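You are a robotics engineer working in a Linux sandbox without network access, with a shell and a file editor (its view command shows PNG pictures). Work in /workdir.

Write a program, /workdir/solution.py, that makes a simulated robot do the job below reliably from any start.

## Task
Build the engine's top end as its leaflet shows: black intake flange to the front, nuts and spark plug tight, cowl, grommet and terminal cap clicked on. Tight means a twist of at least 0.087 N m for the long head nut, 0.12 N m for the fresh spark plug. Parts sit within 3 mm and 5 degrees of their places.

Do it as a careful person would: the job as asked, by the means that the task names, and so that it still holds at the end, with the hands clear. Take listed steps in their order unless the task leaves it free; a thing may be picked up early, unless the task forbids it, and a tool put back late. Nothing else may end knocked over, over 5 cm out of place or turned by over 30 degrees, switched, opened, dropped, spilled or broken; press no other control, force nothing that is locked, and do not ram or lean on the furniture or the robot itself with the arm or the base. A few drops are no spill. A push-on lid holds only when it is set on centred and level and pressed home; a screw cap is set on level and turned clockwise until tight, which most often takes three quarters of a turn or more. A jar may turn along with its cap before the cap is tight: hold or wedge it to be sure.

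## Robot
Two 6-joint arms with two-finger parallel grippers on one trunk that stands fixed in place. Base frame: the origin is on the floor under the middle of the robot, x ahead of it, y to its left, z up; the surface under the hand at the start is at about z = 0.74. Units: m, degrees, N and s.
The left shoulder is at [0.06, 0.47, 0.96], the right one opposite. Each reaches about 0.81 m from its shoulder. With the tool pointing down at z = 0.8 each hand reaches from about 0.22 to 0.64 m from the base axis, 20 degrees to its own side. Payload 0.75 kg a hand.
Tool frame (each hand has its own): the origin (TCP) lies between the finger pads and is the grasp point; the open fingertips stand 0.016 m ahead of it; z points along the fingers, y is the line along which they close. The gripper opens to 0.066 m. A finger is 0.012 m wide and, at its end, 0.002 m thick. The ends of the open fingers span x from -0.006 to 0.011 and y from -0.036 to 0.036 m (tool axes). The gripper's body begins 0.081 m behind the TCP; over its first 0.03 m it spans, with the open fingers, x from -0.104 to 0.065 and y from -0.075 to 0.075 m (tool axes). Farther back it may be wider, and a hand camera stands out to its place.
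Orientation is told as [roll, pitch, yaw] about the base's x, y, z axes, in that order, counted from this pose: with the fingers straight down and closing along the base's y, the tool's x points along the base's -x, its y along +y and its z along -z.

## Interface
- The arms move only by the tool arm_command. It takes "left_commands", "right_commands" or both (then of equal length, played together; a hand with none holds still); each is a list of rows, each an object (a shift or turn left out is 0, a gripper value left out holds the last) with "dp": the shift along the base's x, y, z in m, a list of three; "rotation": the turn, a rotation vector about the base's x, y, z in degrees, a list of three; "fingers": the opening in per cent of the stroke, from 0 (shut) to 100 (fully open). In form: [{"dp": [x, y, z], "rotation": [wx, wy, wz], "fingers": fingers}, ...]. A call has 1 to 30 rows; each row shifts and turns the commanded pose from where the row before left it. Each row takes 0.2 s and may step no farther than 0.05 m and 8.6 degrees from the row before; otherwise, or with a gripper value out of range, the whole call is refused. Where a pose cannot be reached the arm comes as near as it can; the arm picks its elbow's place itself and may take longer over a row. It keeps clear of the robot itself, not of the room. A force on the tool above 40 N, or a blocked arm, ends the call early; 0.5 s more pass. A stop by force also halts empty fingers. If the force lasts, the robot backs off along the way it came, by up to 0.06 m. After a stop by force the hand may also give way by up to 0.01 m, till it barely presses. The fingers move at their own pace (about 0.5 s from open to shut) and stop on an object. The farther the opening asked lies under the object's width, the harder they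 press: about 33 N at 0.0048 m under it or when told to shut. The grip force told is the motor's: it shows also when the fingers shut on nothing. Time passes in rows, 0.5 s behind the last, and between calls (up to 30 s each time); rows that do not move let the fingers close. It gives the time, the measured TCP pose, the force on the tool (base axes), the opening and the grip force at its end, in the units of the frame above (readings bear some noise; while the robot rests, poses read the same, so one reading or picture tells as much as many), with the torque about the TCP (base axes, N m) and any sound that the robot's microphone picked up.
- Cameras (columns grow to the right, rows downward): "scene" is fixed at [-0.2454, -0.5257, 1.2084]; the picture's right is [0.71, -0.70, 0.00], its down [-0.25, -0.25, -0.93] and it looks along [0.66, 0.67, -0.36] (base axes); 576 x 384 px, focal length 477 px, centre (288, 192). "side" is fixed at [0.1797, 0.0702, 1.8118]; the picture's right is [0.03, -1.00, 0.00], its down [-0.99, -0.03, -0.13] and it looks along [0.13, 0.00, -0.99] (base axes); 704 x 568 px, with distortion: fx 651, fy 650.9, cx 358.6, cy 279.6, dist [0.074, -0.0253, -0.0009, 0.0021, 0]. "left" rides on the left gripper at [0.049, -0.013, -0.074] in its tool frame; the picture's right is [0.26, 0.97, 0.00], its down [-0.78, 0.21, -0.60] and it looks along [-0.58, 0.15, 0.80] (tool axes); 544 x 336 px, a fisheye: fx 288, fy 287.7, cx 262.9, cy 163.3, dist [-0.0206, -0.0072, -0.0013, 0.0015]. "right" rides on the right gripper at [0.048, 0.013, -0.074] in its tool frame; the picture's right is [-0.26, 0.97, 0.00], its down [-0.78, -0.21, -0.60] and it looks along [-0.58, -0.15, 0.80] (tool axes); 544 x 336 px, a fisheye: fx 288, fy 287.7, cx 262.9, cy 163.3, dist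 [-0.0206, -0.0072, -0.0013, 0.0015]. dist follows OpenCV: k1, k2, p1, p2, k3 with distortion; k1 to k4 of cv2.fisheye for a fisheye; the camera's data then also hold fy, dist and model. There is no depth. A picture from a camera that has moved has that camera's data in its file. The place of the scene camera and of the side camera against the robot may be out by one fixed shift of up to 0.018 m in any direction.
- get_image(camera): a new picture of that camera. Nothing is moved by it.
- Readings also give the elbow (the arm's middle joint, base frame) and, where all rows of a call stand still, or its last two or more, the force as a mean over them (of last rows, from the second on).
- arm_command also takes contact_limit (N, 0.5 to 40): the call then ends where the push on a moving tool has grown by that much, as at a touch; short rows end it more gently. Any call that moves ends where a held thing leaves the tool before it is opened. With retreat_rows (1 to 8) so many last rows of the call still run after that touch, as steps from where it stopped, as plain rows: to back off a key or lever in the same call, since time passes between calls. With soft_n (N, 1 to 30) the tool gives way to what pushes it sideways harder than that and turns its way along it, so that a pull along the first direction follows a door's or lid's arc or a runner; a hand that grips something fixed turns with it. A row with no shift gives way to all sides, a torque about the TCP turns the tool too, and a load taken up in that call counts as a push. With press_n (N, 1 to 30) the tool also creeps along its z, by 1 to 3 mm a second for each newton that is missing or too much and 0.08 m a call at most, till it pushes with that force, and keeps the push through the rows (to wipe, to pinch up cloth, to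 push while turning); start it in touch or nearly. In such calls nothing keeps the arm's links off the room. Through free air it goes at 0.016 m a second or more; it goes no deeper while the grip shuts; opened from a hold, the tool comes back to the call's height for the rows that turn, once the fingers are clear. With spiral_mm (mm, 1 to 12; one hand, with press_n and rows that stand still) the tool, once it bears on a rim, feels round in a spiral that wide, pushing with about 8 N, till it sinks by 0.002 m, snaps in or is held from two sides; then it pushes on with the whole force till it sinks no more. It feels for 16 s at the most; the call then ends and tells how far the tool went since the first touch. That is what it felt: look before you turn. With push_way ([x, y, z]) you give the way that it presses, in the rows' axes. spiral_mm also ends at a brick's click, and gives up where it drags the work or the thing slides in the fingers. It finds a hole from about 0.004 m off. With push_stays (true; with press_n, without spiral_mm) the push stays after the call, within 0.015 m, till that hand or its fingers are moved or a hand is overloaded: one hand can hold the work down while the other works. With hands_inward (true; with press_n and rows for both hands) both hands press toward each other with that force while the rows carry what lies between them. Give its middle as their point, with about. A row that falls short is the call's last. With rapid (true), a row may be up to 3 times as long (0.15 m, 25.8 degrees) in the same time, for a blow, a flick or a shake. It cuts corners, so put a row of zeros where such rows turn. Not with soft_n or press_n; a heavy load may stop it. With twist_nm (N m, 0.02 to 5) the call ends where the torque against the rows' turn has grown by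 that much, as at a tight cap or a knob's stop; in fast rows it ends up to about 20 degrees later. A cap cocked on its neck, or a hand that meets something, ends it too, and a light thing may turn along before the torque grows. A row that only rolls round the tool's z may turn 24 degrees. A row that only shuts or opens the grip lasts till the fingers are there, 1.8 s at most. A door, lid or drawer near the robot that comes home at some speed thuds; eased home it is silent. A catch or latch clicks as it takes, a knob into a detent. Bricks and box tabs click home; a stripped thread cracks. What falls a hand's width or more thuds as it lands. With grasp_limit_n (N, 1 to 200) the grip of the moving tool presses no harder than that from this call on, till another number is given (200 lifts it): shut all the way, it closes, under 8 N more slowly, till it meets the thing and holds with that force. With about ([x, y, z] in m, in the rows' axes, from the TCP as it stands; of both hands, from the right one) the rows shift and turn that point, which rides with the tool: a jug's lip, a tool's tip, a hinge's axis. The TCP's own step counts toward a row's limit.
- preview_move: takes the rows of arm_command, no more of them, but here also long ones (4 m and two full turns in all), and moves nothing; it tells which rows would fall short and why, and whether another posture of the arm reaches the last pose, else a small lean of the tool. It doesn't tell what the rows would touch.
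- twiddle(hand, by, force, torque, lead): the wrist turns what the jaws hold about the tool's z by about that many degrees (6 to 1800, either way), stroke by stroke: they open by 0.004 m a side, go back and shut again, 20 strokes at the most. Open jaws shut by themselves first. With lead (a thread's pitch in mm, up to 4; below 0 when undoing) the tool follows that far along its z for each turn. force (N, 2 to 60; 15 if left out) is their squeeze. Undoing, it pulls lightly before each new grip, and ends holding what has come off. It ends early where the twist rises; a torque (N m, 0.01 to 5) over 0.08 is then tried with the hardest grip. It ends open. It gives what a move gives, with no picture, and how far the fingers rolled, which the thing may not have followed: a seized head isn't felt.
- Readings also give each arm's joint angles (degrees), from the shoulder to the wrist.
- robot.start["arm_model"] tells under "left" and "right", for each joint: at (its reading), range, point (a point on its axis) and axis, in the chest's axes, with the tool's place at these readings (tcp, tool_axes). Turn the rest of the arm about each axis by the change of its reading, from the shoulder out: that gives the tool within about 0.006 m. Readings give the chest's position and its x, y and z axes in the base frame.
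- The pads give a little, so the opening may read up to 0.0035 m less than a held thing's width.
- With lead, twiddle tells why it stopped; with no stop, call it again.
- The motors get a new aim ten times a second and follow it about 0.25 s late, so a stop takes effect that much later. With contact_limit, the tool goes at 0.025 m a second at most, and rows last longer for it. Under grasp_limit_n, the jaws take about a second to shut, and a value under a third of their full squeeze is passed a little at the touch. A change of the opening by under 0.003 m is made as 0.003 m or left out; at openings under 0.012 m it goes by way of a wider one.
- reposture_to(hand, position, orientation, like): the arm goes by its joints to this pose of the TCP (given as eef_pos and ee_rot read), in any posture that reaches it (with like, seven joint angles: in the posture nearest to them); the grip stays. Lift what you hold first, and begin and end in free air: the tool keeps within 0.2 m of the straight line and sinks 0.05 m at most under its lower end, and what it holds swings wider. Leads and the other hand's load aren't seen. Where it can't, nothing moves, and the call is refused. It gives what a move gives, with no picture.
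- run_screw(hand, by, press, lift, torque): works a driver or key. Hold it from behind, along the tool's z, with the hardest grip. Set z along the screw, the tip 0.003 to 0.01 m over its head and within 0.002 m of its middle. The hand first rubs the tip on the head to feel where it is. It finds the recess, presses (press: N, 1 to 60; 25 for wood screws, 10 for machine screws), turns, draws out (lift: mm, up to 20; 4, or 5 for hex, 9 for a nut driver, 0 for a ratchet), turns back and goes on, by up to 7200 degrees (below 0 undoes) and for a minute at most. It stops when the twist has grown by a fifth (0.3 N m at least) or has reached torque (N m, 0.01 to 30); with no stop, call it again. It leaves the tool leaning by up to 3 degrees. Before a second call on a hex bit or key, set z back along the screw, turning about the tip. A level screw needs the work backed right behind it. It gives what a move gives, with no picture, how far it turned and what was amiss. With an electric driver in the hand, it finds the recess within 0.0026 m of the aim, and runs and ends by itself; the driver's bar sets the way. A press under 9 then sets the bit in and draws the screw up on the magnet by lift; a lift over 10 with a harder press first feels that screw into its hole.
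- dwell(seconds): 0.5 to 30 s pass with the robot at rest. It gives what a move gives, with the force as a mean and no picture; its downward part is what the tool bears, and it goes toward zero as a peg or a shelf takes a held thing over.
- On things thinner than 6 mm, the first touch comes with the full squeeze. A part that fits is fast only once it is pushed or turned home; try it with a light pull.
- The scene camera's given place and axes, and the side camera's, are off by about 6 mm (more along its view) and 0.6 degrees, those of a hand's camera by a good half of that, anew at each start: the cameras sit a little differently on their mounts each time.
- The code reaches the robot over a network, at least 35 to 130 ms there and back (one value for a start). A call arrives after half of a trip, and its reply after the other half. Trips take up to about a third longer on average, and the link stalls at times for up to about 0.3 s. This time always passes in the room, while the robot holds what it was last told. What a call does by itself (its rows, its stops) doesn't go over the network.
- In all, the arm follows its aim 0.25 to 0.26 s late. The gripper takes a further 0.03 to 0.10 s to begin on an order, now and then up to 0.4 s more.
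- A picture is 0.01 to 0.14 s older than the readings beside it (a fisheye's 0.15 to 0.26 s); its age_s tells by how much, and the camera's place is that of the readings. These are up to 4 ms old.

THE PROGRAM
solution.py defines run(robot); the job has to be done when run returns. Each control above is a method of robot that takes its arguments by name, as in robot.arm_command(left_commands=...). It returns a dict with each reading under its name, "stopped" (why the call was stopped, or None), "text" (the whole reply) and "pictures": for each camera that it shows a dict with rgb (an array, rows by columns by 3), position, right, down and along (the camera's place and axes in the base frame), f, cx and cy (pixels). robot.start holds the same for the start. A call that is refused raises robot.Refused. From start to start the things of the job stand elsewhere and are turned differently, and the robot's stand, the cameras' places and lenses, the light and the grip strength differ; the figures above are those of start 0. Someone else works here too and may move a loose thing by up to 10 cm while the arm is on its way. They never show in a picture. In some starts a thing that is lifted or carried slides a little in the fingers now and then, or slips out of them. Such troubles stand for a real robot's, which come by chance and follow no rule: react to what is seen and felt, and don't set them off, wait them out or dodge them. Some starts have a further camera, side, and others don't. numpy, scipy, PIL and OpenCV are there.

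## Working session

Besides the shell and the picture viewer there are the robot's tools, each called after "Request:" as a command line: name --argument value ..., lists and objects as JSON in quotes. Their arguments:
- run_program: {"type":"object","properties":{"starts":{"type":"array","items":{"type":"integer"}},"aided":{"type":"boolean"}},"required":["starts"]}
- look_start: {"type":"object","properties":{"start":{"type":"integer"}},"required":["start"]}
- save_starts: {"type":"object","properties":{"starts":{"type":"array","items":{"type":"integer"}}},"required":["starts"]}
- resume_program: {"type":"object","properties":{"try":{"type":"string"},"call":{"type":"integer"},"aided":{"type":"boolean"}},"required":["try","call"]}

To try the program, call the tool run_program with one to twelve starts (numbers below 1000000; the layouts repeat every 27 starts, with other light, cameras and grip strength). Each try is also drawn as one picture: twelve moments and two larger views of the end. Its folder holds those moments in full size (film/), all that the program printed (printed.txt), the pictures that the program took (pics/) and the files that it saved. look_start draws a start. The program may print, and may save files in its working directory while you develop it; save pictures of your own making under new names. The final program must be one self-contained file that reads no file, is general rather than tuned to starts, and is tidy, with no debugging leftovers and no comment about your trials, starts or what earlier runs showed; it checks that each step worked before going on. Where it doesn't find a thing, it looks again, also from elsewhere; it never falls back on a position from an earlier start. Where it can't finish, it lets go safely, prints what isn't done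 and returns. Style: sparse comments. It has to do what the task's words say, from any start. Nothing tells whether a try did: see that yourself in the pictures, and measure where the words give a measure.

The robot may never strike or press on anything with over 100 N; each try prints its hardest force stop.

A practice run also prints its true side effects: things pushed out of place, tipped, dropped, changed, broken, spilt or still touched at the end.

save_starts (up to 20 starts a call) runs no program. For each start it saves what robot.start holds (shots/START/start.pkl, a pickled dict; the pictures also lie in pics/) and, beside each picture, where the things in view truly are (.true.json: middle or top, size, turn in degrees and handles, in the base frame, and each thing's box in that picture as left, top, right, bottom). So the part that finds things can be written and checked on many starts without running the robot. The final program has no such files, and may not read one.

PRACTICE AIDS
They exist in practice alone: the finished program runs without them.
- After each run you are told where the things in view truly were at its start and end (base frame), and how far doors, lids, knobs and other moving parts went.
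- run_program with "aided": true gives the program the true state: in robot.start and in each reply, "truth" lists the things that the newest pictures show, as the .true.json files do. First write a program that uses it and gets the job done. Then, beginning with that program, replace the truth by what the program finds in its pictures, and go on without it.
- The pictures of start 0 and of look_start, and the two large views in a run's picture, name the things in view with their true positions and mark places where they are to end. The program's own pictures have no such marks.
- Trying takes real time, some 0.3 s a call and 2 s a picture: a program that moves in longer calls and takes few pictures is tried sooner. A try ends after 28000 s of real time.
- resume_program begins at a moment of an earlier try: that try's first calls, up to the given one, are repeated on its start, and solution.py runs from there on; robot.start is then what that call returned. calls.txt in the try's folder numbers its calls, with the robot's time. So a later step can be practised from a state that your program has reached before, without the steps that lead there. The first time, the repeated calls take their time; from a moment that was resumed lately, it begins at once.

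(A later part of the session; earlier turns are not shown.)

```bash
cd /workdir; cat w/src/n_run.py; cat w/full.py; cat w/b50.py
```

```text
# ---------------------------------------------------------------- the job

class Job:
    TRIES = 14

    def __init__(self, robot):
        self.rig = Rig(robot)
        self.bench, self.seats = Bench(self.rig), seats()

    def get_ready(self):
        for arm in self.rig.arms:
            arm.move(arm.parked)
        for arm in self.rig.arms:
            if not (any(fit_fingers(arm) for _ in range(3)) and find_engine(arm, self.bench.engine) and calibrate(arm, self.bench.engine)):
                raise Trouble(f'the {arm.side} camera could not find the engine')
            self.bench.park(arm)
        self.bench.survey(Bench.WHOLE)

    def deliver(self, seat):
        """Takes a part one leg of its way: to a place for a new grip, or to its seat."""
        bench, kind = self.bench, seat.kind
        planners = [Planner(bench, part, seat) for part in bench.find(kind)]
        if not planners:
            raise Missing(f'the {kind.name} cannot be found')
        planner = min(planners, key=lambda p: min(p.at_rest(arm).min() for arm in self.rig.arms) - 100 * p.part.staged)
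        part, looked = planner.part, {}
        cost, arm, way, twin, stage = planner.first_leg()
        while arm not in looked:
            looked[arm] = bench.examine(arm, part)
            cost, arm, way, twin, stage = planner.first_leg()
        if np.isinf(cost):
            raise Trouble(f'no arm can take the {kind.name}')
        bench.park(self.rig.other(arm))
        part.local = part.local @ twin
        pick(bench, arm, part, way, looked[arm])
        grip = inverse(part.local)[None], kind.widths[[way]]
        if stage is not None:
            set_down(bench, arm, stage[planner.at_stage(arm, stage, *grip).argmin()])
            part.staged = True
            return
        poses, cost = planner.at_seat(arm, *grip)
        watcher = lower(bench, arm, seat, poses[cost.argmin()])
        release(arm)
        seat.part, part.mounted = part, True
        arm.fingers(WIDE)
        self.check(seat, [arm.look()] + ([watcher.look()] if watcher else []))

    def close_looks(self, seat):
        """A picture of the seat from each arm."""
        views, relief = [], self.bench.relief()
        for arm in self.rig.arms:
            self.bench.park(self.rig.other(arm))
            arm.fingers(WIDE)
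            views.append(self.bench.vantage(arm, seat.pose[:3, 3] + [0, 0, 5], 130 + seat.kind.radius, 35, 0, relief))
        return [view for view in views if view]

    def check(self, seat, views=()):
        """Gives the height of the seat's part over it. Where it is not on its seat, it counts as loose again or as lost."""
        part, kind, stack = seat.part, seat.kind, self.bench.stack()
        support = find_on_seat(seat, views, stack) if views else 0
        if support < 0.9 * kind.sure or not seat.is_met():
            log('doubt %.2f' % support, (part.pose - seat.pose)[:3, 3].round(1), round(lean(part.pose)))
            views = list(views) + self.close_looks(seat)
            support = find_on_seat(seat, views, stack)
        shot(views, stack, part)
        miss = (part.pose - seat.pose)[:3, 3]
        log('check', kind.name, '%.2f' % support, miss.round(1), 'lean %.1f yaw %.0f' % (lean(part.pose), heading(part.pose[:, 0])), error_of(part))
        seen = support > 0.63 * kind.sure
        if not (seen and seat.is_met()):
            seat.part, part.mounted = None, False
            if not seen:
                self.bench.forget(part)
            raise Trouble(f'the {kind.name} is not on its seat')
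        aside = miss[:2] * (kind not in (WASHER, NUT))
        part.local = shift(*aside, miss[2] * (miss[2] > 2.2 and kind.height > 3)) @ seat.pose @ turn('z', heading(part.pose[:, 0]))
        return miss[2]

    def secure(self, seat):
        """Tightens the seat's part or clicks it on, where it needs that. True once it holds."""
        if seat.lead:
            tight = tighten(self.bench, seat)
            return self.check(seat) < 2.2 and tight
        if seat.kind in PRESS_GAP:
            for limit in 27, 34:
                press_home(self.bench, seat, limit)
                if self.rig.clicks > seat.clicks:
                    break
            self.check(seat)
            if self.rig.clicks == seat.clicks:
                seat.part.mounted, seat.part = False, None
                return False
        return True

    def free_hands(self, seat):
        """After trouble: sets down what is still held, or writes it off as lost."""
        for arm in self.rig.arms:
            part = arm.held
            if part and not arm.slipped:
                if norm(part.pose[:2, 3]) < 50:
                    lift(arm, max(seat.clear + 14 - part.foot, 5))
                planner, grip = Planner(self.bench, part, seat), (inverse(part.local)[None], np.array([arm.gap]))
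                poses = np.concatenate(list(planner.stages()) or [part.pose[None]])
                cost = planner.at_stage(arm, poses, *grip)[:, 0] + 0.02 * norm(poses[:, :2, 3] - part.pose[:2, 3])
                set_down(self.bench, arm, poses[cost.argmin()], look=False)
            elif part:
                part.local, part.parent, arm.held, arm.slipped = part.pose, None, None, False
                arm.fingers(arm.held_gap + 8)
                lift(arm, 30)
                if norm((part.pose - seat.pose)[:2, 3]) < 8:
                    part.local = shift(z=seat.drop) @ seat.pose @ turn('z', heading(part.pose[:, 0]))
                    seat.part, part.mounted = part, True
                    self.check(seat)
                else:
                    self.bench.forget(part)
            elif depth := self.bench.relief().reach_depth(arm, arm.q, 2):
                arm.fingers(arm.gap + 4)
                lift(arm, min(depth, 60) + 10)

    def mount(self, seat):
        below = [s.part for s in self.seats if s.done and s.kind is CENTRED_ON.get(seat.kind)]
        if below:
            seat.pose[:2, 3] = below[0].pose[:2, 3]
        for _ in range(self.TRIES):
            try:
                self.free_hands(seat)
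                if seat.part is None:
                    seat.clicks = self.rig.clicks
                    self.deliver(seat)
                if seat.part and self.secure(seat):
                    seat.done = True
                    return
            except Missing:
                raise
            except Trouble as trouble:
                log('TROUBLE', trouble)
                print(f'Trying again: {trouble}.')
        raise Trouble(f'the {seat.kind.name} could not be fitted')

    def stand_clear(self):
        seat = next((seat for seat in self.seats if not seat.done), self.seats[-1])
        for step in [lambda: self.free_hands(seat)] * 2 + [lambda arm=arm: self.bench.park(arm) for arm in self.rig.arms]:
            try:
                step()
            except Trouble as trouble:
                print(f'While standing clear: {trouble}.')


CENTRED_ON = {PLUG: HEAD, COWL: HEAD, GROMMET: COWL, CAP: PLUG}


def run(robot):
    job = Job(robot)
    try:
        job.get_ready()
        for seat in job.seats:
            job.mount(seat)
    except Trouble as trouble:
        print(f'Stopped: {trouble}.')
    job.stand_clear()
    left = [seat.kind.name for seat in job.seats if not seat.done]
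    print('Not done: ' + ', '.join(left) + '.' if left else 'The top end is built.')


RESUME = os.path.exists('/workdir/w/resume.txt') and open('/workdir/w/resume.txt').read().split()
_print = print
def print(*a, **k):
    if not str(a[0]).startswith("Trying"): _print(*a, **k)
class Late(BaseException): pass
_deliver, _secure = Job.deliver, Job.secure
def deliver(self, seat):
    if time.time() - DEV['t0'] > LIMIT: raise Late()
    log('=== deliver', self.seats.index(seat), seat.kind.name, 't=%.0f' % self.rig.reply['time_s'], 'real %.0f' % (time.time() - DEV['t0']))
    save(self.bench, 'c%d' % DEV['calls'], self.seats); return _deliver(self, seat)
def secure(self, seat):
    if seat.lead or seat.kind in PRESS_GAP: save(self.bench, 'c%d' % DEV['calls'], self.seats)
    return _secure(self, seat)
Job.deliver, Job.secure = deliver, secure
SKIP, SPECIAL, LIMIT, TRIES = (), None, 9000, 6
def run(robot):
    try:
        if RESUME and robot.start['time_s'] > 1:
            job = Job.__new__(Job); job.bench = load(robot, int(RESUME[0]), RESUME[1]); job.rig, job.seats = job.bench.rig, job.bench.seats
        else:
            job = Job(robot); job.get_ready()
        Job.TRIES = TRIES
        try:
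            if SPECIAL: SPECIAL(job)
            for i, seat in enumerate(job.seats if not SPECIAL else ()):
                try:
                    if not seat.done and i not in SKIP: job.mount(seat)
                except Trouble as trouble:
                    log('STOPPED', trouble)
                    if seat.kind not in (WASHER, NUT, GROMMET, BASE_GASKET, COPPER_GASKET, COWL): break
        except Late: log('LATE')
        job.stand_clear()
        print('done', sum(s.done for s in job.seats), 't=%.0f' % job.rig.reply['time_s'], 'real %.0f' % (time.time() - DEV['t0']), 'cpu %.0f' % time.process_time())
    except Exception:
        log(traceback.format_exc()); print(traceback.format_exc()[-700:])

def pinch_cycles(job):
    global PINCH
    bench, arm, seat, rng = job.bench, job.rig.right, job.seats[4], np.random.default_rng(START)
    part = min(bench.find(WASHER), key=lambda p: p.foot); rack = bench.loose(RACK)[0]
    home = inverse(rack.pose) @ part.pose; y0 = 44 * round(home[1, 3] / 44)
    for k in range(99):
        if time.time() - DEV['t0'] > LIMIT: break
        PINCH = (5, 9, 3)[k % 3]; log('=== cycle', k, PINCH)
        try:
            job.free_hands(seat)
            if part not in bench.things:
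                n = len(bench.loose(WASHER))
                for spots, distance in islice(bench.searches(WASHER), 2):
                    bench.survey(spots, distance)
                    if len(bench.loose(WASHER)) > n: break
                part = min(bench.loose(WASHER), key=lambda p: p.foot)
            views = bench.examine(arm, part); P = Planner(bench, part, seat); c = P.at_rest(arm)
            i, way = np.unravel_index(c.argmin(), c.shape); log('plan way', way, WASHER.pinched[way], 'cost %.0f' % c.min(), 'tilt %.0f' % lean(WASHER.tools[way] @ DOWN), 'in rack', carry(inverse(rack.pose), part.middle).round(1), 'closing %.0f' % heading((part.pose @ WASHER.twins[i] @ WASHER.tools[way])[:, 1]))
            part.local = part.local @ WASHER.twins[i]
            pick(bench, arm, part, way, views)
            goal = shift(*carry(rack.pose, [rng.uniform(-3, 3), y0 + rng.uniform(-9, 9), 6])) if k % 4 else shift(*rack.pose[:2, 3] + [50, rng.uniform(-60, -40)])
            poses = goal @ WASHER.turns
            set_down(bench, arm, poses[P.at_stage(arm, poses, inverse(part.local)[None], WASHER.widths[[way]]).argmin()])
            log('CYCLE OK')
        except Trouble as t: log('TROUBLE', t)
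LIMIT = 1750
if START in (217, 238): SPECIAL = pinch_cycles
elif START in (216, 222, 223, 240, 233): SKIP = range(8, 16)
else: SKIP = range(4, 12)
```

```bash
cd /workdir; cat w/src/c_parts.py w/src/k_plan.py w/src/j_bench.py
```

```text
# ---------------------------------------------------------------- the hand and the engine

LENS_RIM = 1.02
TIP = np.array([3.0, 0.0, 16.75])
WIDE = 66.0


def finger_solids(gap, show=''):
    """Each finger is a wedge under a thick root; its pad leans in toward the tip."""
    out = []
    for s in (1, -1):
        def section(x0, x1, y0, y1):
            return rectangle(x1 - x0, y1 - y0, x=(x0 + x1) / 2, y=s * (gap + y0 + y1) / 2)
        waist = section(-23.6, 15.2, 5.3, 25.2)
        out.append(Solid(waist, -52, 0, section(-4.75, 4.7, 0.1, 2.8), show=show, place=shift(*TIP)))
        out.append(Solid(section(-31, 27, 7, 30), -72, -52, waist, show='', place=shift(*TIP)))
    return out


def finger_lines(gap):
    """The edges of the fingers that their own camera sees."""
    def pad(x, slope, back):
        return [x + slope * back, gap / 2 + 0.07 + 0.101 * back, -back]

    def flank(back):
        return [4.69 + 0.2026 * back, gap / 2 + 2.79 + 0.431 * back, -back]
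    lines = [(pad(-4.76, -0.362, 2), pad(-4.76, -0.362, 58), 22), (flank(2), flank(50), 22),
             (pad(-2.8, 0, 0), pad(2.7, 0, 0), 8), (pad(6.1, 0, 71.8), pad(17.1, 0, 71.8), 6),
             (pad(-4.91, 0.2026, 28), pad(-4.91, 0.2026, 58), 10), (pad(5.36, -0.364, 28), pad(5.36, -0.364, 50), 8)]
    return Wires([(TIP + np.multiply(a, [1, s, 1]), TIP + np.multiply(b, [1, s, 1]), n) for a, b, n in lines for s in (1, -1)])


STUDS = 20.0 * np.array([(1, 1), (-1, 1), (-1, -1), (1, -1)])
DECK, PISTON_TOP, STUD_TOP = 81.85, 109.95, 156.9
CRANK = shift(z=46) @ turn('y', 90)
CRANKCASE = Shape(
    Solid(rectangle(111.3, 131.4, x=9.8), 0.7, 5, pitch=4),
    Solid(rectangle(56.4, 60.4, 6), DECK - 8, DECK, holes=[(0, 0, 18.45)], show='thc'),
    Solid(rectangle(62, 62), 5, DECK - 6, show=''),
    Solid(rectangle(44, 96), 5, 14, show=''),
    rod(16.78, DECK - 8, PISTON_TOP, show='tsc'),
    rod(42, 28, 61, place=CRANK, show=''), rod(18, -44, -28, place=CRANK, show=''), rod(7, -60, -44, place=CRANK, show=''),
    *[rod(2.57, DECK, STUD_TOP - 1.4, x=x, y=y, show='s', pitch=2.5) for x, y in STUDS],
    *[rod(2.75, STUD_TOP - 1.4, STUD_TOP, 1.6, x=x, y=y, pitch=0.4) for x, y in STUDS],
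    *[rod(4.75, 5, 9.7, x=9.8 + 46.15 * a, y=56 * b, pitch=4) for a in (1, -1) for b in (1, -1)])


# ---------------------------------------------------------------- the parts

def tool_pose(point, azimuth, tilt, roll=0.0):
    """The tool at a point, leaning by tilt from straight down so that it points along the azimuth."""
    return shift(*point) @ turn('z', azimuth) @ turn('y', -np.asarray(tilt)) @ turn('z', roll) @ DOWN


def grips(point, width, azimuths=(0,), bite=5.0, tilts=range(-60, 61, 6), dislike=0, asides=(0,)):
    """Ways to hold a part at a point that lies bite behind the fingertips: pose of the tool, width, cost, and False for no pinch."""
    return [(tool_pose(point, azimuth, tilt) @ shift(*[aside, 0, bite] - TIP), width,
             dislike + 4 * abs(aside) + abs(tilt) * (0.3 if tilt > 0 else 0.45), False)
            for aside in asides for azimuth in azimuths for tilt in tilts]


def pinches(width, azimuth, dislike):
    """Ways to take a thin part off a surface, with the fingertips' lower corner on that surface."""
    out = []
    for side in 1, -1:
        for tilt, inset in (0, 4.7), (0, 2.9), (6, 2.9), (12, 2.2), (18, 1.6), (26, 1.2), (34, 1):
            tool = tool_pose((-side * inset, 0, 0.4), 0, side * tilt) @ shift(*-TIP - [side * 4.7, 0, 0])
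            out.append((turn('z', azimuth) @ tool, width, dislike + 1.5 * tilt + 2 * (4.7 - inset), True))
    return out


def stud_holes(radius):
    return [(x, y, radius) for x, y in STUDS]


class Kind:
    """A sort of thing, in a frame at the middle of its foot.

    It looks the same when turned by period (0: round) or, if it flips, upside down. It may stand at any of the levels,
    or lie with its axis at the height lies. sure is the share of its edges that has to show.
    """

    def __init__(self, name, period, *solids, tint, sure, count=1, squeeze=200, ways=(), flips=False, lies=None, levels=(0,)):
        self.name, self.period, self.squeeze, self.flips, self.lies = name, period, squeeze, flips, lies
        self.tint, self.sure, self.count = np.array(tint), sure, count
        self.shape = Shape(*solids)
        self.height, self.radius = float(self.shape.corners[:, 2].max()), float(norm(self.shape.corners[:, :2]).max())
        if ways:
            self.tools, self.widths, self.costs, self.pinched = map(np.array, zip(*ways))
        self.turns = turn('z', np.arange(0, 360, period or 15))
        self.twins = EVERY_15 if period == 60 else self.turns  # the jaws turn a hexagon to their own yaw
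        if flips:
            self.twins = np.r_[self.twins, shift(z=self.height) @ turn('x', 180) @ self.twins]
        yaws = np.arange(0, period or 1, min(20, 300 / self.radius))
        self.rests = [shift(z=z) @ turn('z', yaw) for z in levels for yaw in yaws]
        if lies:
            self.rests += [self.lying(yaw) for yaw in range(0, 180 if flips else 360, 12)]

    def lying(self, yaw):
        return shift(z=self.lies) @ turn('z', yaw) @ turn('y', 90) @ turn('z', 30) @ shift(z=-self.height / 2)


STEEP = range(-138, 139, 6)
FLAT = range(30, 61, 6)
RIB = 15.0
BORE = [(0, 0, 17.13)] + stud_holes(3.47)
INTAKE = shift(z=24) @ turn('y', -90)

BASE_GASKET = Kind(
    'base gasket', 180,
    Solid(rectangle(55.8, 59.8, 6), 0, 1.5, holes=[(0, 0, 19.1)] + stud_holes(3.75)),
    ways=grips((0, 0, 0.7), 60, bite=8, dislike=4) + grips((0, 0, 0.7), 56, [90], 8) + grips((0, -15, 0.7), 56, [90], 8, FLAT, 20)
    + pinches(60, 0, 30) + pinches(56, 90, 30),
    squeeze=6, levels=(0, RIB), tint=(0, -0.5, -0.1), sure=0.6)
BARREL = Kind(
    'barrel', 360,
    Solid(rectangle(58.1, 64, 7.5), 1.9, 47.8, holes=BORE, show='tbsc'),
    Solid(rectangle(53.8, 53.8, 5.9), 47.8, 48, holes=BORE, show='thc'),
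    Solid(rectangle(21.6, 27.3, 3), 29, 34.2, place=INTAKE, show='ts'), rod(5.5, 34.2, 34.3, place=INTAKE, show='t'),
    ways=grips((0, 0, 42), 58, [90, 270], 4) + grips((0, 24, 41), 16, [0, 180], 6, dislike=15)
    + grips((0, -24, 41), 16, [0, 180], 6, dislike=15),
    tint=(-0.15, -0.03, 0.09), sure=0.52)
COPPER_GASKET = Kind(
    'copper gasket', 180,
    Solid(rectangle(53.9, 53.9, 6), 0, 1, holes=[(0, 0, 17.6)] + stud_holes(3.75)),
    ways=grips((0, 0, 0.5), 54, [0, 90], 8) + pinches(54, 0, 30) + pinches(54, 90, 30),
    squeeze=6, levels=(0, RIB), tint=(-0.2, 0.25, -0.17), sure=0.6)
HEAD = Kind(
    'head', 180,
    Solid(rectangle(58, 64, 7.2), 2.2, 13.8, holes=stud_holes(3.62), show='tbshc'), Solid(rectangle(54, 54, 6), 0, 2.2, show=''),
    rod(11.3, 13.8, 27.2, show='ts'), rod(8, 27.2, 27.25, holes=[(0, 0, 7.07)], show='hc'),
    ways=grips((0, 0, 22.5), 22, range(0, 180, 15), 4), tint=(-0.15, -0.04, 0.11), sure=0.5)
WASHER = Kind(
    'washer', 0,
    rod(6.95, 0, 1.6, holes=[(0, 0, 3.46)], show='tbhc', pitch=1),
    ways=grips((0, 0, 0.8), 14, bite=3.3, asides=(0, -2, 2)) + pinches(14, 0, 15),
    count=4, squeeze=12, flips=True, levels=(0, 6, RIB), tint=(0, -0.03, 0.13), sure=0.62)
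WASHER.rests += [shift(z=z) @ turn('z', yaw) @ turn('x', slant) for z, slant in ((9.6, 31), (11, 45)) for yaw in range(0, 360, 90)]
NUT = Kind(
    'nut', 60,
    Solid(polygon(10, 6), 0, 16, holes=[(0, 0, 2.97)], show='tbshc', pitch=1),
    ways=grips((0, 0, 11), 10, bite=3, tilts=STEEP) + grips((0, 0, 10), 10, bite=1, tilts=STEEP, dislike=6),
    count=4, flips=True, lies=5.0, tint=(-0.25, 0.08, -0.35), sure=0.4)
PLUG = Kind(
    'spark plug', 60,
    rod(6.65, 0, 7.85, show='bs'), rod(8.95, 7.85, 11.9, show='bs'), Solid(polygon(18.9, 6), 11.9, 19, show='tbsc'),
    rod(7.35, 19, 25.8, 5.3, show='s'), rod(5.3, 25.8, 36.9, show='ts'), rod(2.85, 39, 45.1, show='ts'),
    ways=grips((0, 0, 16.5), 19, bite=3, tilts=STEEP) + grips((0, 0, 32), 10.6, bite=4, tilts=STEEP, dislike=25),
    lies=9.5, levels=(0, 4.7), tint=(-0.1, 0, 0.07), sure=0.44)
COWL = Kind(
    'cowl', 180,
    Solid(rectangle(64.8, 70.9, 9.1), 0, 32.7, holes=[(0, 0, 14.7)], show='tbs'), rod(18.8, 32.7, 43, holes=[(0, 0, 14.7)], show='tshc'),
    *[Solid(rectangle(43.5, 3, y=y), 32.6, 32.7, show='t') for y in (-30.1, -24.05, 24.05, 30.1)],
    ways=grips((0, 0, 39.5), 37.6, range(0, 180, 15), 3), tint=(-0.9, 0.84, 0.2), sure=0.5)
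GROMMET = Kind(
    'grommet', 0,
    rod(20.9, 6.6, 13.4, holes=[(0, 0, 11.7)], show='tbs'), rod(20.9, 13.4, 15, 18.3, holes=[(0, 0, 11.7)], show='th'),
    rod(14.5, 0, 6.6, holes=[(0, 0, 11.8)], show='bsh'),
    ways=grips((0, 0, 11), 41.8, bite=2.5) + grips((-11, 0, 11), 39, bite=2.5, tilts=FLAT, dislike=20)
    + grips((0, 16.3, 11), 9.2, bite=2.5, dislike=25) + grips((0, -16.3, 11), 9.2, bite=2.5, dislike=25),
    squeeze=10, tint=(-1.05, 0, 0.08), sure=0.55)
CAP = Kind(
    'terminal cap', 0,
    rod(8.7, 0, 30, show='bs'), rod(8.7, 30, 32.5, 6.4, show='tbs'), rod(8, 0, 0.1, holes=[(0, 0, 6)], show='hc'),
    ways=grips((0, 0, 23), 17.4, bite=4, tilts=STEEP), lies=8.7, tint=(-0.45, 0.42, -0.45), sure=0.6)

RACK_RIBS, RAIL_RIBS = (-66, -22, 22, 66), (-60, -30, 30, 60)
RACK = Kind(
    'washer rack', 180,
    Solid(rectangle(24, 160), 0, 6, show='tsc'), *[Solid(rectangle(24, 8.4, y=y), 6, RIB, show='tsc') for y in RACK_RIBS],
    tint=(-0.2, 0.1, -0.09), sure=0.46)
RAILS = Kind(
    'gasket rails', 180,
    Solid(rectangle(40, 160), 0, 6, show='tsc'), *[Solid(rectangle(40, 8, y=y), 6, RIB, show='tsc') for y in RAIL_RIBS],
    tint=(-0.2, 0.1, -0.12), sure=0.36)
BLOCK = Kind('plug block', 90, Solid(rectangle(34, 34), 0, 15.6, show='tbsc'), tint=(-0.4, 0.13, -0.14), sure=0.55)

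KINDS = BARREL, COWL, BASE_GASKET, COPPER_GASKET, HEAD, GROMMET, RAILS, RACK, BLOCK, CAP, PLUG, NUT, WASHER
SHARES_GROUND = {RAILS: (BASE_GASKET, COPPER_GASKET), BASE_GASKET: (RAILS,), COPPER_GASKET: (RAILS,), PLUG: (BLOCK,), WASHER: (RACK, RAILS)}


class Part(Frame):
    def __init__(self, kind, pose):
        super().__init__(pose, kind.shape)
        self.kind, self.mounted, self.staged, self.doubted = kind, False, False, False

    @property
    def middle(self):
        return carry(self.pose, [0, 0, self.kind.height / 2])

    @property
    def foot(self):
        return self.pose[2, 3]


class Seat:
    """Where a part goes. On the way down it has to pass gates, each from an upper height of its foot to a lower."""

    def __init__(self, kind, z, gates, clear=STUD_TOP, xy=(0, 0), drop=0.0, lead=None):
        self.kind, self.pose, self.gates, self.clear, self.drop, self.lead = kind, shift(*xy, z), gates, clear, drop, lead
        self.z, self.part, self.done, self.clicks = z, None, False, 0

    def is_met(self):
        """Whether its part is on it, or hangs where the next part or a turn will bring it down."""
        miss = (self.part.pose - self.pose)[:3, 3]
        slant = 42 if self.kind is WASHER else 25 if self.kind.height < 3 else 7
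        return norm(miss[:2]) < 3 and miss[2] < self.drop + 2.5 and lean(self.part.pose) < slant


def seats():
    head, plate, plug_top = DECK + 50.5, DECK + 64.5, 198.0
    crosswise = STUDS[[0, 2, 1, 3]]
    return [Seat(BASE_GASKET, DECK, [(STUD_TOP, 150)], drop=15),
            Seat(BARREL, DECK + 1.5, [(STUD_TOP, 148), (PISTON_TOP, 103)]),
            Seat(COPPER_GASKET, DECK + 49.5, [(STUD_TOP, 149)], drop=10),
            Seat(HEAD, head, [(STUD_TOP, 149)]),
            *[Seat(WASHER, plate, [(STUD_TOP, 152.8)], xy=xy, drop=7.3) for xy in crosswise],
            *[Seat(NUT, plate + 1.6, [(STUD_TOP, 152)], xy=xy, drop=6.4, lead=1.0) for xy in crosswise],
            Seat(PLUG, 152.8, [(161.7, 155)], clear=165, drop=5, lead=1.25),
            Seat(COWL, 136.2, [(146.5, 141)], clear=plug_top, drop=1),
            Seat(GROMMET, 174, [(179.2, 176)], clear=plug_top, drop=2),
            Seat(CAP, 182, [(plug_top, 191)], clear=plug_top, drop=1.7)]


# ---------------------------------------------------------------- choosing grips

def effort(arm, tools, widths, rise, near, far):
    """The cost of having the tool at each of these poses, and of lifting it from there.

    The fingers must not reach into the relief near and should keep some way from the relief far.
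    """
    Q = arm.calibration.joints(tools)
    margin = np.minimum(joint_margin(Q), joint_margin(arm.calibration.joints(shift(z=rise) @ tools)))
    cost = np.maximum(12 - margin, 0) ** 1.5 * 0.6 + np.maximum(np.abs(Q[..., 3]) - 45, 0) * 0.1 + np.abs(Q[..., 5]) * 0.02
    cost = np.where((margin > 0) & (tools[..., 2, 2] < -0.2), cost, np.inf)
    for width in np.unique(widths):
        at = np.isfinite(cost) & (widths == width)
        if at.any():
            points = carry(tools[at], finger_skin(min(round(width) + 7, WIDE), 4))
            shut = carry(tools[at], finger_skin(round(width) + 3, 4))
            struck = np.maximum(near.depth(points, 0), far.depth(shut, 0)) + near.depth(carry(tools[at], PALM), 4)
            cost[at] += (struck * (15 + 3 * struck) + 2 * far.depth(points, 2) + 0.6 * far.depth(points, 6)
                         + 12 * np.sqrt(near.arm_depth(arm, Q[at])) + 2 * np.sqrt(near.arm_depth(arm, Q[at], 10)))
    return cost


def over_a_stroke(cost):
    """For costs at turns of 15 degrees: the worst on the way from each to 60 degrees clockwise of it."""
    return np.max([np.roll(cost, k, 0) for k in range(5)], 0)


class Planner:
    """Finds the cheapest way to bring a part to its seat, at once or by setting it down for a new grip."""
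    REGRIP = 35

    def __init__(self, bench, part, seat):
        self.bench, self.part, self.seat, self.kind = bench, part, seat, part.kind
        self.clear = bench.relief([part])

    def at_seat(self, arm, tools, widths):
        """The poses that the seat allows, and the cost of each with each of these grips."""
        seat, bench = self.seat, self.bench
        pose = shift(z=seat.drop) @ seat.pose
        poses = pose @ (EVERY_15 if seat.lead else self.kind.turns)
        near = Relief(bench.bodies([self.part]) + [Part(self.kind, pose)] * (self.kind.radius > 15), bench.floor)
        far = self.clear if self.kind.radius < 15 else bench.relief([self.part] + bench.stack())
        cost = 1.5 * effort(arm, poses[:, None] @ tools, widths, seat.clear + 16 - pose[2, 3], near, far)
        return poses, over_a_stroke(cost) if seat.lead else cost

    def at_rest(self, arm):
        kind = self.kind
        near = self.bench.relief() if kind.radius > 15 else self.clear
        askew = (kind.period == 60) * (wrapped(heading(kind.twins[:, None, :, 0]), 60) / 8) ** 2
        return effort(arm, (self.part.pose @ kind.twins)[:, None] @ kind.tools, kind.widths, 40, near, self.clear) + kind.costs + askew

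    def stages(self):
        """Places to set the part down, each as the poses that come to the same."""
        kind, bench = self.kind, self.bench
        if kind.height < 3:
            ribs = {RACK: RACK_RIBS, RAILS: RAIL_RIBS} if kind is WASHER else {RAILS: (-45, 45)}
            others = [p for p in bench.things if p is not self.part and p.kind not in (RACK, RAILS)]
            for pose in (holder.pose @ shift(0, y, RIB) for holder in bench.loose(*ribs) for y in ribs[holder.kind]):
                if all(norm(p.middle - pose[:3, 3]) > p.kind.radius + kind.radius + 6 for p in others):
                    yield shift(*pose[:3, 3]) @ turn('z', heading(pose[:, 0])) @ kind.turns
            if kind is COPPER_GASKET:
                return
        room = cv2.distanceTransform((self.clear.heights < 1).astype(np.uint8), cv2.DIST_L2, 3)
        for x, y in np.ndindex(5, 10):
            points = square_grid(24, 8).reshape(-1, 2).astype(int) + (55 * x - 150, 60 * y - 260)
            gaps = room[tuple((points - Relief.CORNER).T)]
            if gaps.max() > max(kind.radius + 14, 38):
                spot = shift(*points[np.minimum(gaps, kind.radius + 50).argmax()])
                yaws = range(0, 360, 45) if kind is BARREL else (0, 30) if kind.period == 60 else (0, 45, 90, 135) if kind is BASE_GASKET else (0,)
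                yield from (spot @ turn('z', yaw) @ kind.turns for yaw in yaws)
                if lean(self.part.pose) > 45 and kind.lies:
                    yield from (spot @ kind.lying(yaw) @ kind.turns for yaw in range(0, 360, 60))

    def at_stage(self, arm, poses, tools, widths):
        return effort(arm, poses[:, None] @ tools, widths, 30, self.clear, self.clear)

    def first_leg(self):
        """The cost of the whole way, and for its first leg the arm, the grip, the part's twin and the stage, if any."""
        arms, kind = self.bench.rig.arms, self.kind
        start = np.array([self.at_rest(arm) for arm in arms])
        end = np.array([self.at_seat(arm, kind.tools, kind.widths)[1].min(0) for arm in arms]) + 60 * kind.pinched
        options = [(start.min(1) + end, None)]
        if options[0][0].min() > self.REGRIP + 15:
            for poses in self.stages():
                down = up = np.array([self.at_stage(arm, poses, kind.tools, kind.widths).min(0) for arm in arms])
                if kind.height < 3:
                    down = np.minimum(up, [self.at_stage(arm, shift(z=10) @ poses, kind.tools, kind.widths).min(0) + 25 for arm in arms])
                options.append((start.min(1) + down + (up + kind.costs + end).min() + self.REGRIP, poses))
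        cost, stage = min(options, key=lambda option: option[0].min())
        side, way = np.unravel_index(cost.argmin(), cost.shape)
        log('plan', kind.name, arms[side].side, 'cost %.0f direct %.0f' % (cost.min(), options[0][0].min()), 'pick %.0f' % start[side, :, way].min(), 'way', way, 'w', kind.widths[way], 'end %.0f' % end.min(), 'tilt %.0f' % lean(kind.tools[way] @ DOWN), '' if stage is None else 'stage %s lean %.0f' % (stage[0, :3, 3].round(), lean(stage[0])))
        return cost.min(), arms[side], way, kind.twins[start[side, :, way].argmin()], stage


# ---------------------------------------------------------------- the table

class Bench:
    """What is known of the table, and the looks that keep it known."""
    WHOLE = [(x, y) for ys in ((80, 210, 340), (-40, -150, -260)) for i, x in enumerate((-160, -30, 100)) for y in ys[::(-1) ** i]]

    def __init__(self, rig):
        self.rig, self.engine, self.things = rig, Frame(np.eye(4), CRANKCASE), []
        self.unknown, self.unseen = np.ones((2,) + GROUND.shape[:2], bool)
        self.last_seen = {}
        x = np.arange(Relief.SIZE[0]) + Relief.CORNER[0]
        self.floor = np.tile(np.clip(2.3 * (x[:, None] - 140), 70, 280), Relief.SIZE[1]).astype(np.float32)

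    def bodies(self, without=()):
        return [self.engine] + [p for p in self.things if p.parent is None and p not in without]

    def stack(self):
        return [self.engine] + [p for p in self.things if p.mounted]

    def loose(self, *kinds):
        return [p for p in self.things if p.kind in kinds and not p.mounted]

    def relief(self, without=()):
        return Relief(self.bodies(without), self.floor)

    def forget(self, part):
        self.last_seen[part.kind] = part.middle[:2]
        self.things.remove(part)

    def park(self, arm):
        if not arm.is_parked:
            travel(arm, arm.parked, self.relief())

    def vantage(self, arm, target, distance, elevation, azimuth, relief):
        """Takes the best picture of the target that the arm can, the azimuth counted from its own side."""
        azimuth += heading(target - arm.base[:3, 3])
        poses, grid = camera_poses(arm, target, distance + np.array([0, 20, 45, 80, 130]), np.arange(20, 91, 5),
                                   azimuth + np.arange(-45, 46, 15), [0])
        Q = arm.calibration.joints(poses)
        cost = norm((grid - [distance, elevation, azimuth, 0]) / [2, 1, 1.5, 1]) + 999 * (joint_margin(Q) < 4)
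        best = np.argsort(cost)[:min(150, (cost < 999).sum())]
        if len(best):
            best = best[(relief.reach_depth(arm, Q[best], 8) == 0) & (apart(arm, Q[best], self.rig.other(arm)) > 20)]
        for i in best[:40]:
            eye = carry(poses[i], arm.mount[:3, 3])
            if norm(target[:2]) < 50 or not any(hidden(body, target[None], eye).any() for body in self.stack()):
                travel(arm, Q[i], relief)
                return arm.look()
        return None

    def learn(self, view):
        """Improves an arm's calibration by a view that shows enough of the engine."""
        stack, hand = self.stack(), view.hand.local
        if sum(len(view.outline(body, stack)) for body in stack) > 120:
            support, information = fit_view(view, stack, reach=8)
            if support > 0.6:
                view.arm.calibration.learn(view.q, view.hand.local, information)
                view.arm.trust(view)
                return True
        view.hand.local = hand
        return False

    def survey(self, spots, distance=280):
        """Looks down on these spots and takes in what stands round them."""
        views, relief = [], self.relief()
        for arm in self.rig.arms:
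            mine = [spot for spot in spots if (spot[1] > 20) == (arm.side == 'left')]
            if mine:
                self.park(self.rig.other(arm))
                arm.fingers(WIDE)
            for i, spot in enumerate(mine):
                view = self.vantage(arm, np.r_[spot, 0.0], distance, 85, 30 * (-1) ** i, relief)
                if view:
                    self.learn(view)
                    views.append(view)
        for view in views:
            view.hand.local = view.arm.calibration.hand(view.q)
        self.take_in(views, np.min([norm(GROUND - spot) for spot in spots], 0) < 0.5 * distance)

    def take_in(self, views, area):
        seen, taken = footprints(views)
        self.unknown = np.where(seen & (area | self.unseen), taken, self.unknown) & ~covered([self.engine], 6)
        self.unseen &= ~seen
        ground = taken & area & on_table(self.unknown)
        for kind in KINDS:
            missing = kind.count - sum(p.kind is kind for p in self.things)
            if missing:
                below = self.loose(*SHARES_GROUND.get(kind, ()))
                free = (ground | covered(below) & area) & ~covered(self.bodies(below), 4)
                surface = Relief(below, np.full(Relief.SIZE, -0.01, np.float32))

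                def allowed(part):
                    return ((kind.radius > 15 or free[cell(part.middle)]) and (kind is not WASHER or rests_on(part, surface))
                            and has_its_colour(part, nearest_views(views, part.middle, 3)))
                found = detect(kind, placements(kind, free), views, self.bodies(), allowed, missing)
                log('found', kind.name, [(round(s, 2), np.round(p.middle), round(lean(p.pose))) for s, p in found])
                for _, thing in found:
                    if kind in (RAILS, RACK, BLOCK):
                        thing.local = shift(*thing.pose[:2, 3]) @ turn('z', heading(thing.pose[:, 0]))
                    self.things.append(thing)
        self.unknown = without_shadows(self.unknown, covered(self.bodies(), 8))
        self.floor = clutter_heights(self.unknown, self.rig.left.base[0, 3] + 116)

    def searches(self, kind):
        """Ever more thorough sets of spots to look at, each with the distance to look from."""
        if kind in self.last_seen:
            yield self.last_seen.pop(kind) + 60 * np.array([(-1, -1), (-1, 1), (1, 1), (1, -1)]), 260
        for holder in self.loose(*SHARES_GROUND.get(kind, ())[:1]):
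            yield carry(holder.pose, [(0, y * holder.kind.radius, 0) for y in np.linspace(-0.8, 0.8, 4)])[:, :2], 170
        yield self.WHOLE, 280
        count, _, stats, middles = cv2.connectedComponentsWithStats(opened(self.unknown, 2).astype(np.uint8))
        spots = [Relief.CORNER + CELL * middles[i, ::-1] for i in range(1, count) if 15 < stats[i, cv2.CC_STAT_AREA] < 2500]
        for spot in sorted(spots, key=norm)[:8]:
            yield spot + 12 * np.array([(-1, 0), (0, 1), (1, 0)]), 170
        yield np.add(self.WHOLE, 45), 240

    def find(self, kind):
        """The loose parts of a kind, searched for where none is known."""
        for spots, distance in () if self.loose(kind) else self.searches(kind):
            self.survey(spots, distance)
            if self.loose(kind):
                break
        return self.loose(kind)

    def examine(self, arm, part):
        """Takes close looks at a resting part and finds its pose anew."""
        kind, relief = part.kind, self.relief()
        self.park(self.rig.other(arm))
        arm.fingers(WIDE)
        views = [self.vantage(arm, part.middle, 135 + kind.radius, *way, relief) for way in ((55, 40), (80, -20))]
        views = [view for view in views if view]
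        poses = [part.pose] + [shift(*part.middle[:2]) @ rest for rest in kind.rests]
        surface = Relief(self.bodies([part]), np.full(Relief.SIZE, -0.01, np.float32))
        found = detect(kind, poses, views, self.bodies([part]), lambda p: kind is not WASHER or rests_on(p, surface))
        log('examine', kind.name, arm.side, [(round(s, 2), p.middle - part.middle, round(lean(p.pose))) for s, p in found], error_of(found and found[0][1] or part))
        if not found:
            shot(views, [part], part)
            self.forget(part)
            raise Trouble(f'the {kind.name} is no longer where it was')
        part.local = found[0][1].local
        fit(part, views, neighbours(self.bodies(), part.middle), spread(3, [2, 2, 1]))
        shot(views, [part], part)
        if kind is BARREL:
            self.find_intake(arm, part, views, relief)
        return views

    def find_intake(self, arm, barrel, views, relief):
        evidence = intake_evidence(barrel, views, self.bodies())
        for side in 0, 180, 35, 215, -35, 145:
            azimuth = wrapped(heading(barrel.pose[:, 0]) + side - heading(barrel.middle - arm.base[:3, 3]))
            if abs(evidence) < 0.25 and abs(azimuth) < 115:
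                view = self.vantage(arm, barrel.middle, 180, 40, azimuth, relief)
                evidence += intake_evidence(barrel, [view] if view else [], self.bodies())
        log('intake', evidence)
        if evidence < 0:
            barrel.local = barrel.local @ turn('z', 180)
```

```bash
cd /workdir; python w/sm.py 50 | cut -c1-700; cat w/lr.sh; cat w/lg.sh
```

```text
216(0): 0<fingers missed@213>+<no longer where@222>+<slipped from fingers@279>+ 1 2 3 4<fingers missed@632>+<fingers missed@655>+ 5+ 6<fingers missed@908>+<fingers missed@942>+<fingers missed@977>+<fingers missed@1020>+<fingers missed@1050>+<fingers missed@1079>FAIL
217(1):<fingers missed@220><fingers missed@251><fingers missed@285><fingers missed@314>F<slipped from fingers@345>F<right arm was@391><fingers missed@427><fingers missed@456><fingers missed@490><fingers missed@524><fingers missed@550><fingers missed@579><fingers missed@641><fingers missed@671><fingers missed@704><fingers missed@735><fingers missed@771><slipped from fingers@798>F<right arm was@841>F<right arm was@866><fingers missed@910>F<right arm was@933>F<right arm was@965><fingers missed@1002>F<right arm was@1024>F<right arm was@1064><fingers missed@1094>F<right arm was@1119>F<right arm was@1151>F<right arm was@1183>F<right arm was@1208><fingers missed@1240>F<right arm was@1262>F<right ar
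219(3): 0 1 2 3 12<slipped from fingers@496>+<no longer where@628>+<no longer where@657>+FAIL
222(6): 0 1<seems to have@286>+<no longer where@295>+ 2 3 4<fingers missed@534>+ 5<slipped from fingers@647>+<slipped from fingers@686>+<slipped from fingers@717>+<slipped from fingers@767>++ 6<slipped from fingers@898>+<slipped from fingers@954>+<fingers missed@988>+<fingers missed@1016>+<fingers missed@1045>
223(7): 0+ 1+ 2 3 4<fingers missed@585>+ 5 6<slipped from fingers@729>+<slipped from fingers@780>++<fingers missed@881>+<fingers missed@908>+ 7FAIL
224(8): 0 1 2 3h 12<right arm cannot@506>+
225(9): 0 1 2 3 12
227(11): 0 1 2 3 12 13<seems to have@634>+<no longer where@643>++hhhhhh
231(15): 0 1 2 3 12 13h
233(17): 0 1+ 2 3<no longer where@490>+ 4hhhhhhh<does not go@663>+ 5<fingers missed@777>+<fingers missed@802>+<fingers missed@841>+<fingers missed@869>+<fingers missed@901>+<fingers missed@926>FAIL 6 7
238(22):<slipped from fingers@225><fingers missed@332><no longer where@439><fingers missed@500><fingers missed@525><fingers missed@552><no longer where@740><fingers missed@837><slipped from fingers@875><slipped from fingers@925><slipped from fingers@978><slipped from fingers@1027><fingers missed@1081><slipped from fingers@1108><fingers missed@1170><fingers missed@1211><fingers missed@1240><slipped from fingers@1273><fingers missed@1338><fingers missed@1367><fingers missed@1406><fingers missed@1431><fingers missed@1465><fingers missed@1499><fingers missed@1528><fingers missed@1557><fingers missed@1588><fingers missed@1631>
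240(24): 0 1 2 3 4<fingers missed@473>+<fingers missed@502>+<fingers missed@530>+<fingers missed@556>+<fingers missed@585>+<fingers missed@608>FAIL 5<fingers missed@639>+ 6 7+
#!/bin/bash
# lr.sh run start from to : log lines by call number
/workdir/w/lg.sh $1 $2 | awk -F'[[|]' -v a=$3 -v b=$4 'NR>1 && $2>=a && $2<=b' | grep -v "last look\|\] found" | awk '!(/ plan /&&p==substr($0,index($0," plan "))){print} / plan /{p=substr($0,index($0," plan "))}' | cut -c1-${5:-170}
#!/bin/bash
# lg.sh [run] [start]: log of a run, squeezed
cd /workdir; if [ -n "$1" ]; then d=$(ls -d runs/$(printf %03d $1)_start${2:-*} | head -1); else d=$(ls -dt runs/* | head -1); fi; echo $d
sed -E 's/np.float64//g; s/array//g; s/\.0\]/]/g; s/([0-9]\.[0-9]{2})[0-9]+/\1/g; s/ +/ /g; s/\[ /[/g; s/ \]/]/g; s/([0-9])\.([] ,])/\1\2/g; s/-0([] ,])/0\1/g; s/([^0-9])0\./\1./g; s/anchors/A/; s/ hand \[[^]]*\]//; s/measure/M/; s/ yaw -?0//' $d/log.txt | cut -c1-200
```

```bash
cd /workdir; w/lr.sh 50 238 0 420 150 | sed -n '8,130p'
```

```text
[225|48] STOP arm_command stopped in row 6 (right hand): the held thing left the tool; the commanded pose is now the Md one []
[225|48] TROUBLE the washer slipped from the fingers
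[225|48] === cycle 1 9
[255|54] examine washer right [((.88), ([-.91, .38, -.41]), 1)] TRUE[-98 -283 1] err[-.6 -.3 -.8] tilt 180
[255|54] plan way 63 True cost 31 tilt 0 in rack [57.1 -58 -.5] closing 30
[270|55] touch [-1.66 -.99 .65] F [-9 -5 20]
[277|55] touch [-.62 .58 .08] F [-2 0 6]
[278|55] gap 12.5 for 14 force 9.8 miss [-.3 .1 .6]
[286|56] M .83/59 A .74 grip [.3 -6.4 0 -.9 -.5 2.2] at [-152 -216.6 25.8] lean 6.5 gap 12.5 F [1 1 -2] TRUE[-152 -218 29] err[0 1.3 -2.4] tilt 179
[295|56] set down [-.2 .1 .6 -.9 .1 -1.3] F [-1 -1 2]
[299|56] CYCLE OK
[299|56] === cycle 2 3
[308|58] examine washer right [((.97), ([-.81, -1.26, .06]), 4)] unseen
[308|58] plan way 63 True cost 20 tilt 0 in rack [.3 6.8 6.9] closing 180
[321|59] touch [.28 -.66 .2] F [-4 -4 13]
[328|59] touch [.09 .8 .17] F [-3 -2 5]
[329|59] gap 16.5 for 14 force 2.3 miss [-.3 .4 .4]
[332|59] TROUBLE the fingers missed the washer
[332|59] === cycle 3 5
[341|61] examine washer right [((.93), ([.15, -.13, .01]), 3)] unseen
[341|61] plan way 63 True cost 19 tilt 0 in rack [.4 6.6 7] closing 180
[352|62] touch [.02 .21 .14] F [-4 -4 12]
[359|62] touch [1.35 .34 0] F [-2 -3 4]
[364|62] touch [-.4 .04 -.21] F [-2 -1 5]
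[365|62] gap 12.7 for 14 force 6.2 miss [.4 -.1 .1]
[371|63] M .73/62 A .73 grip [1.4 -2.6 0 -1.1 -.5 2.6] at [-152.9 -216.8 26] lean 3.1 gap 12.7 F [2 2 0] TRUE[-153 -218 29] err[.1 1.2 -2.2] tilt 176
[374|63] set down [0 0 -.1 .4 .1 -1] F [-1 -1 2]
[378|63] CYCLE OK
[378|63] === cycle 4 9
[387|65] examine washer right [((.96), ([-.84, -1.68, 0]), 2)] unseen
[387|65] plan way 63 True cost 19 tilt 0 in rack [.1 4.6 6.7] closing -180
[400|66] touch [-.46 -.51 .07] F [-3 -4 12]
[407|66] touch [.33 .78 -.03] F [-2 -2 5]
[408|66] gap 12.7 for 14 force 7.3 miss [-1.2 1.2 0]
[414|67] M .75/59 A .65 grip [-.5 5.2 -.3 .1 -.2 -.1] at [-105.4 -271.9 22] lean 5.2 gap 12.7 F [2 0 -2] TRUE[-105 -272 22] err[-.4 0 .8] tilt 178
```

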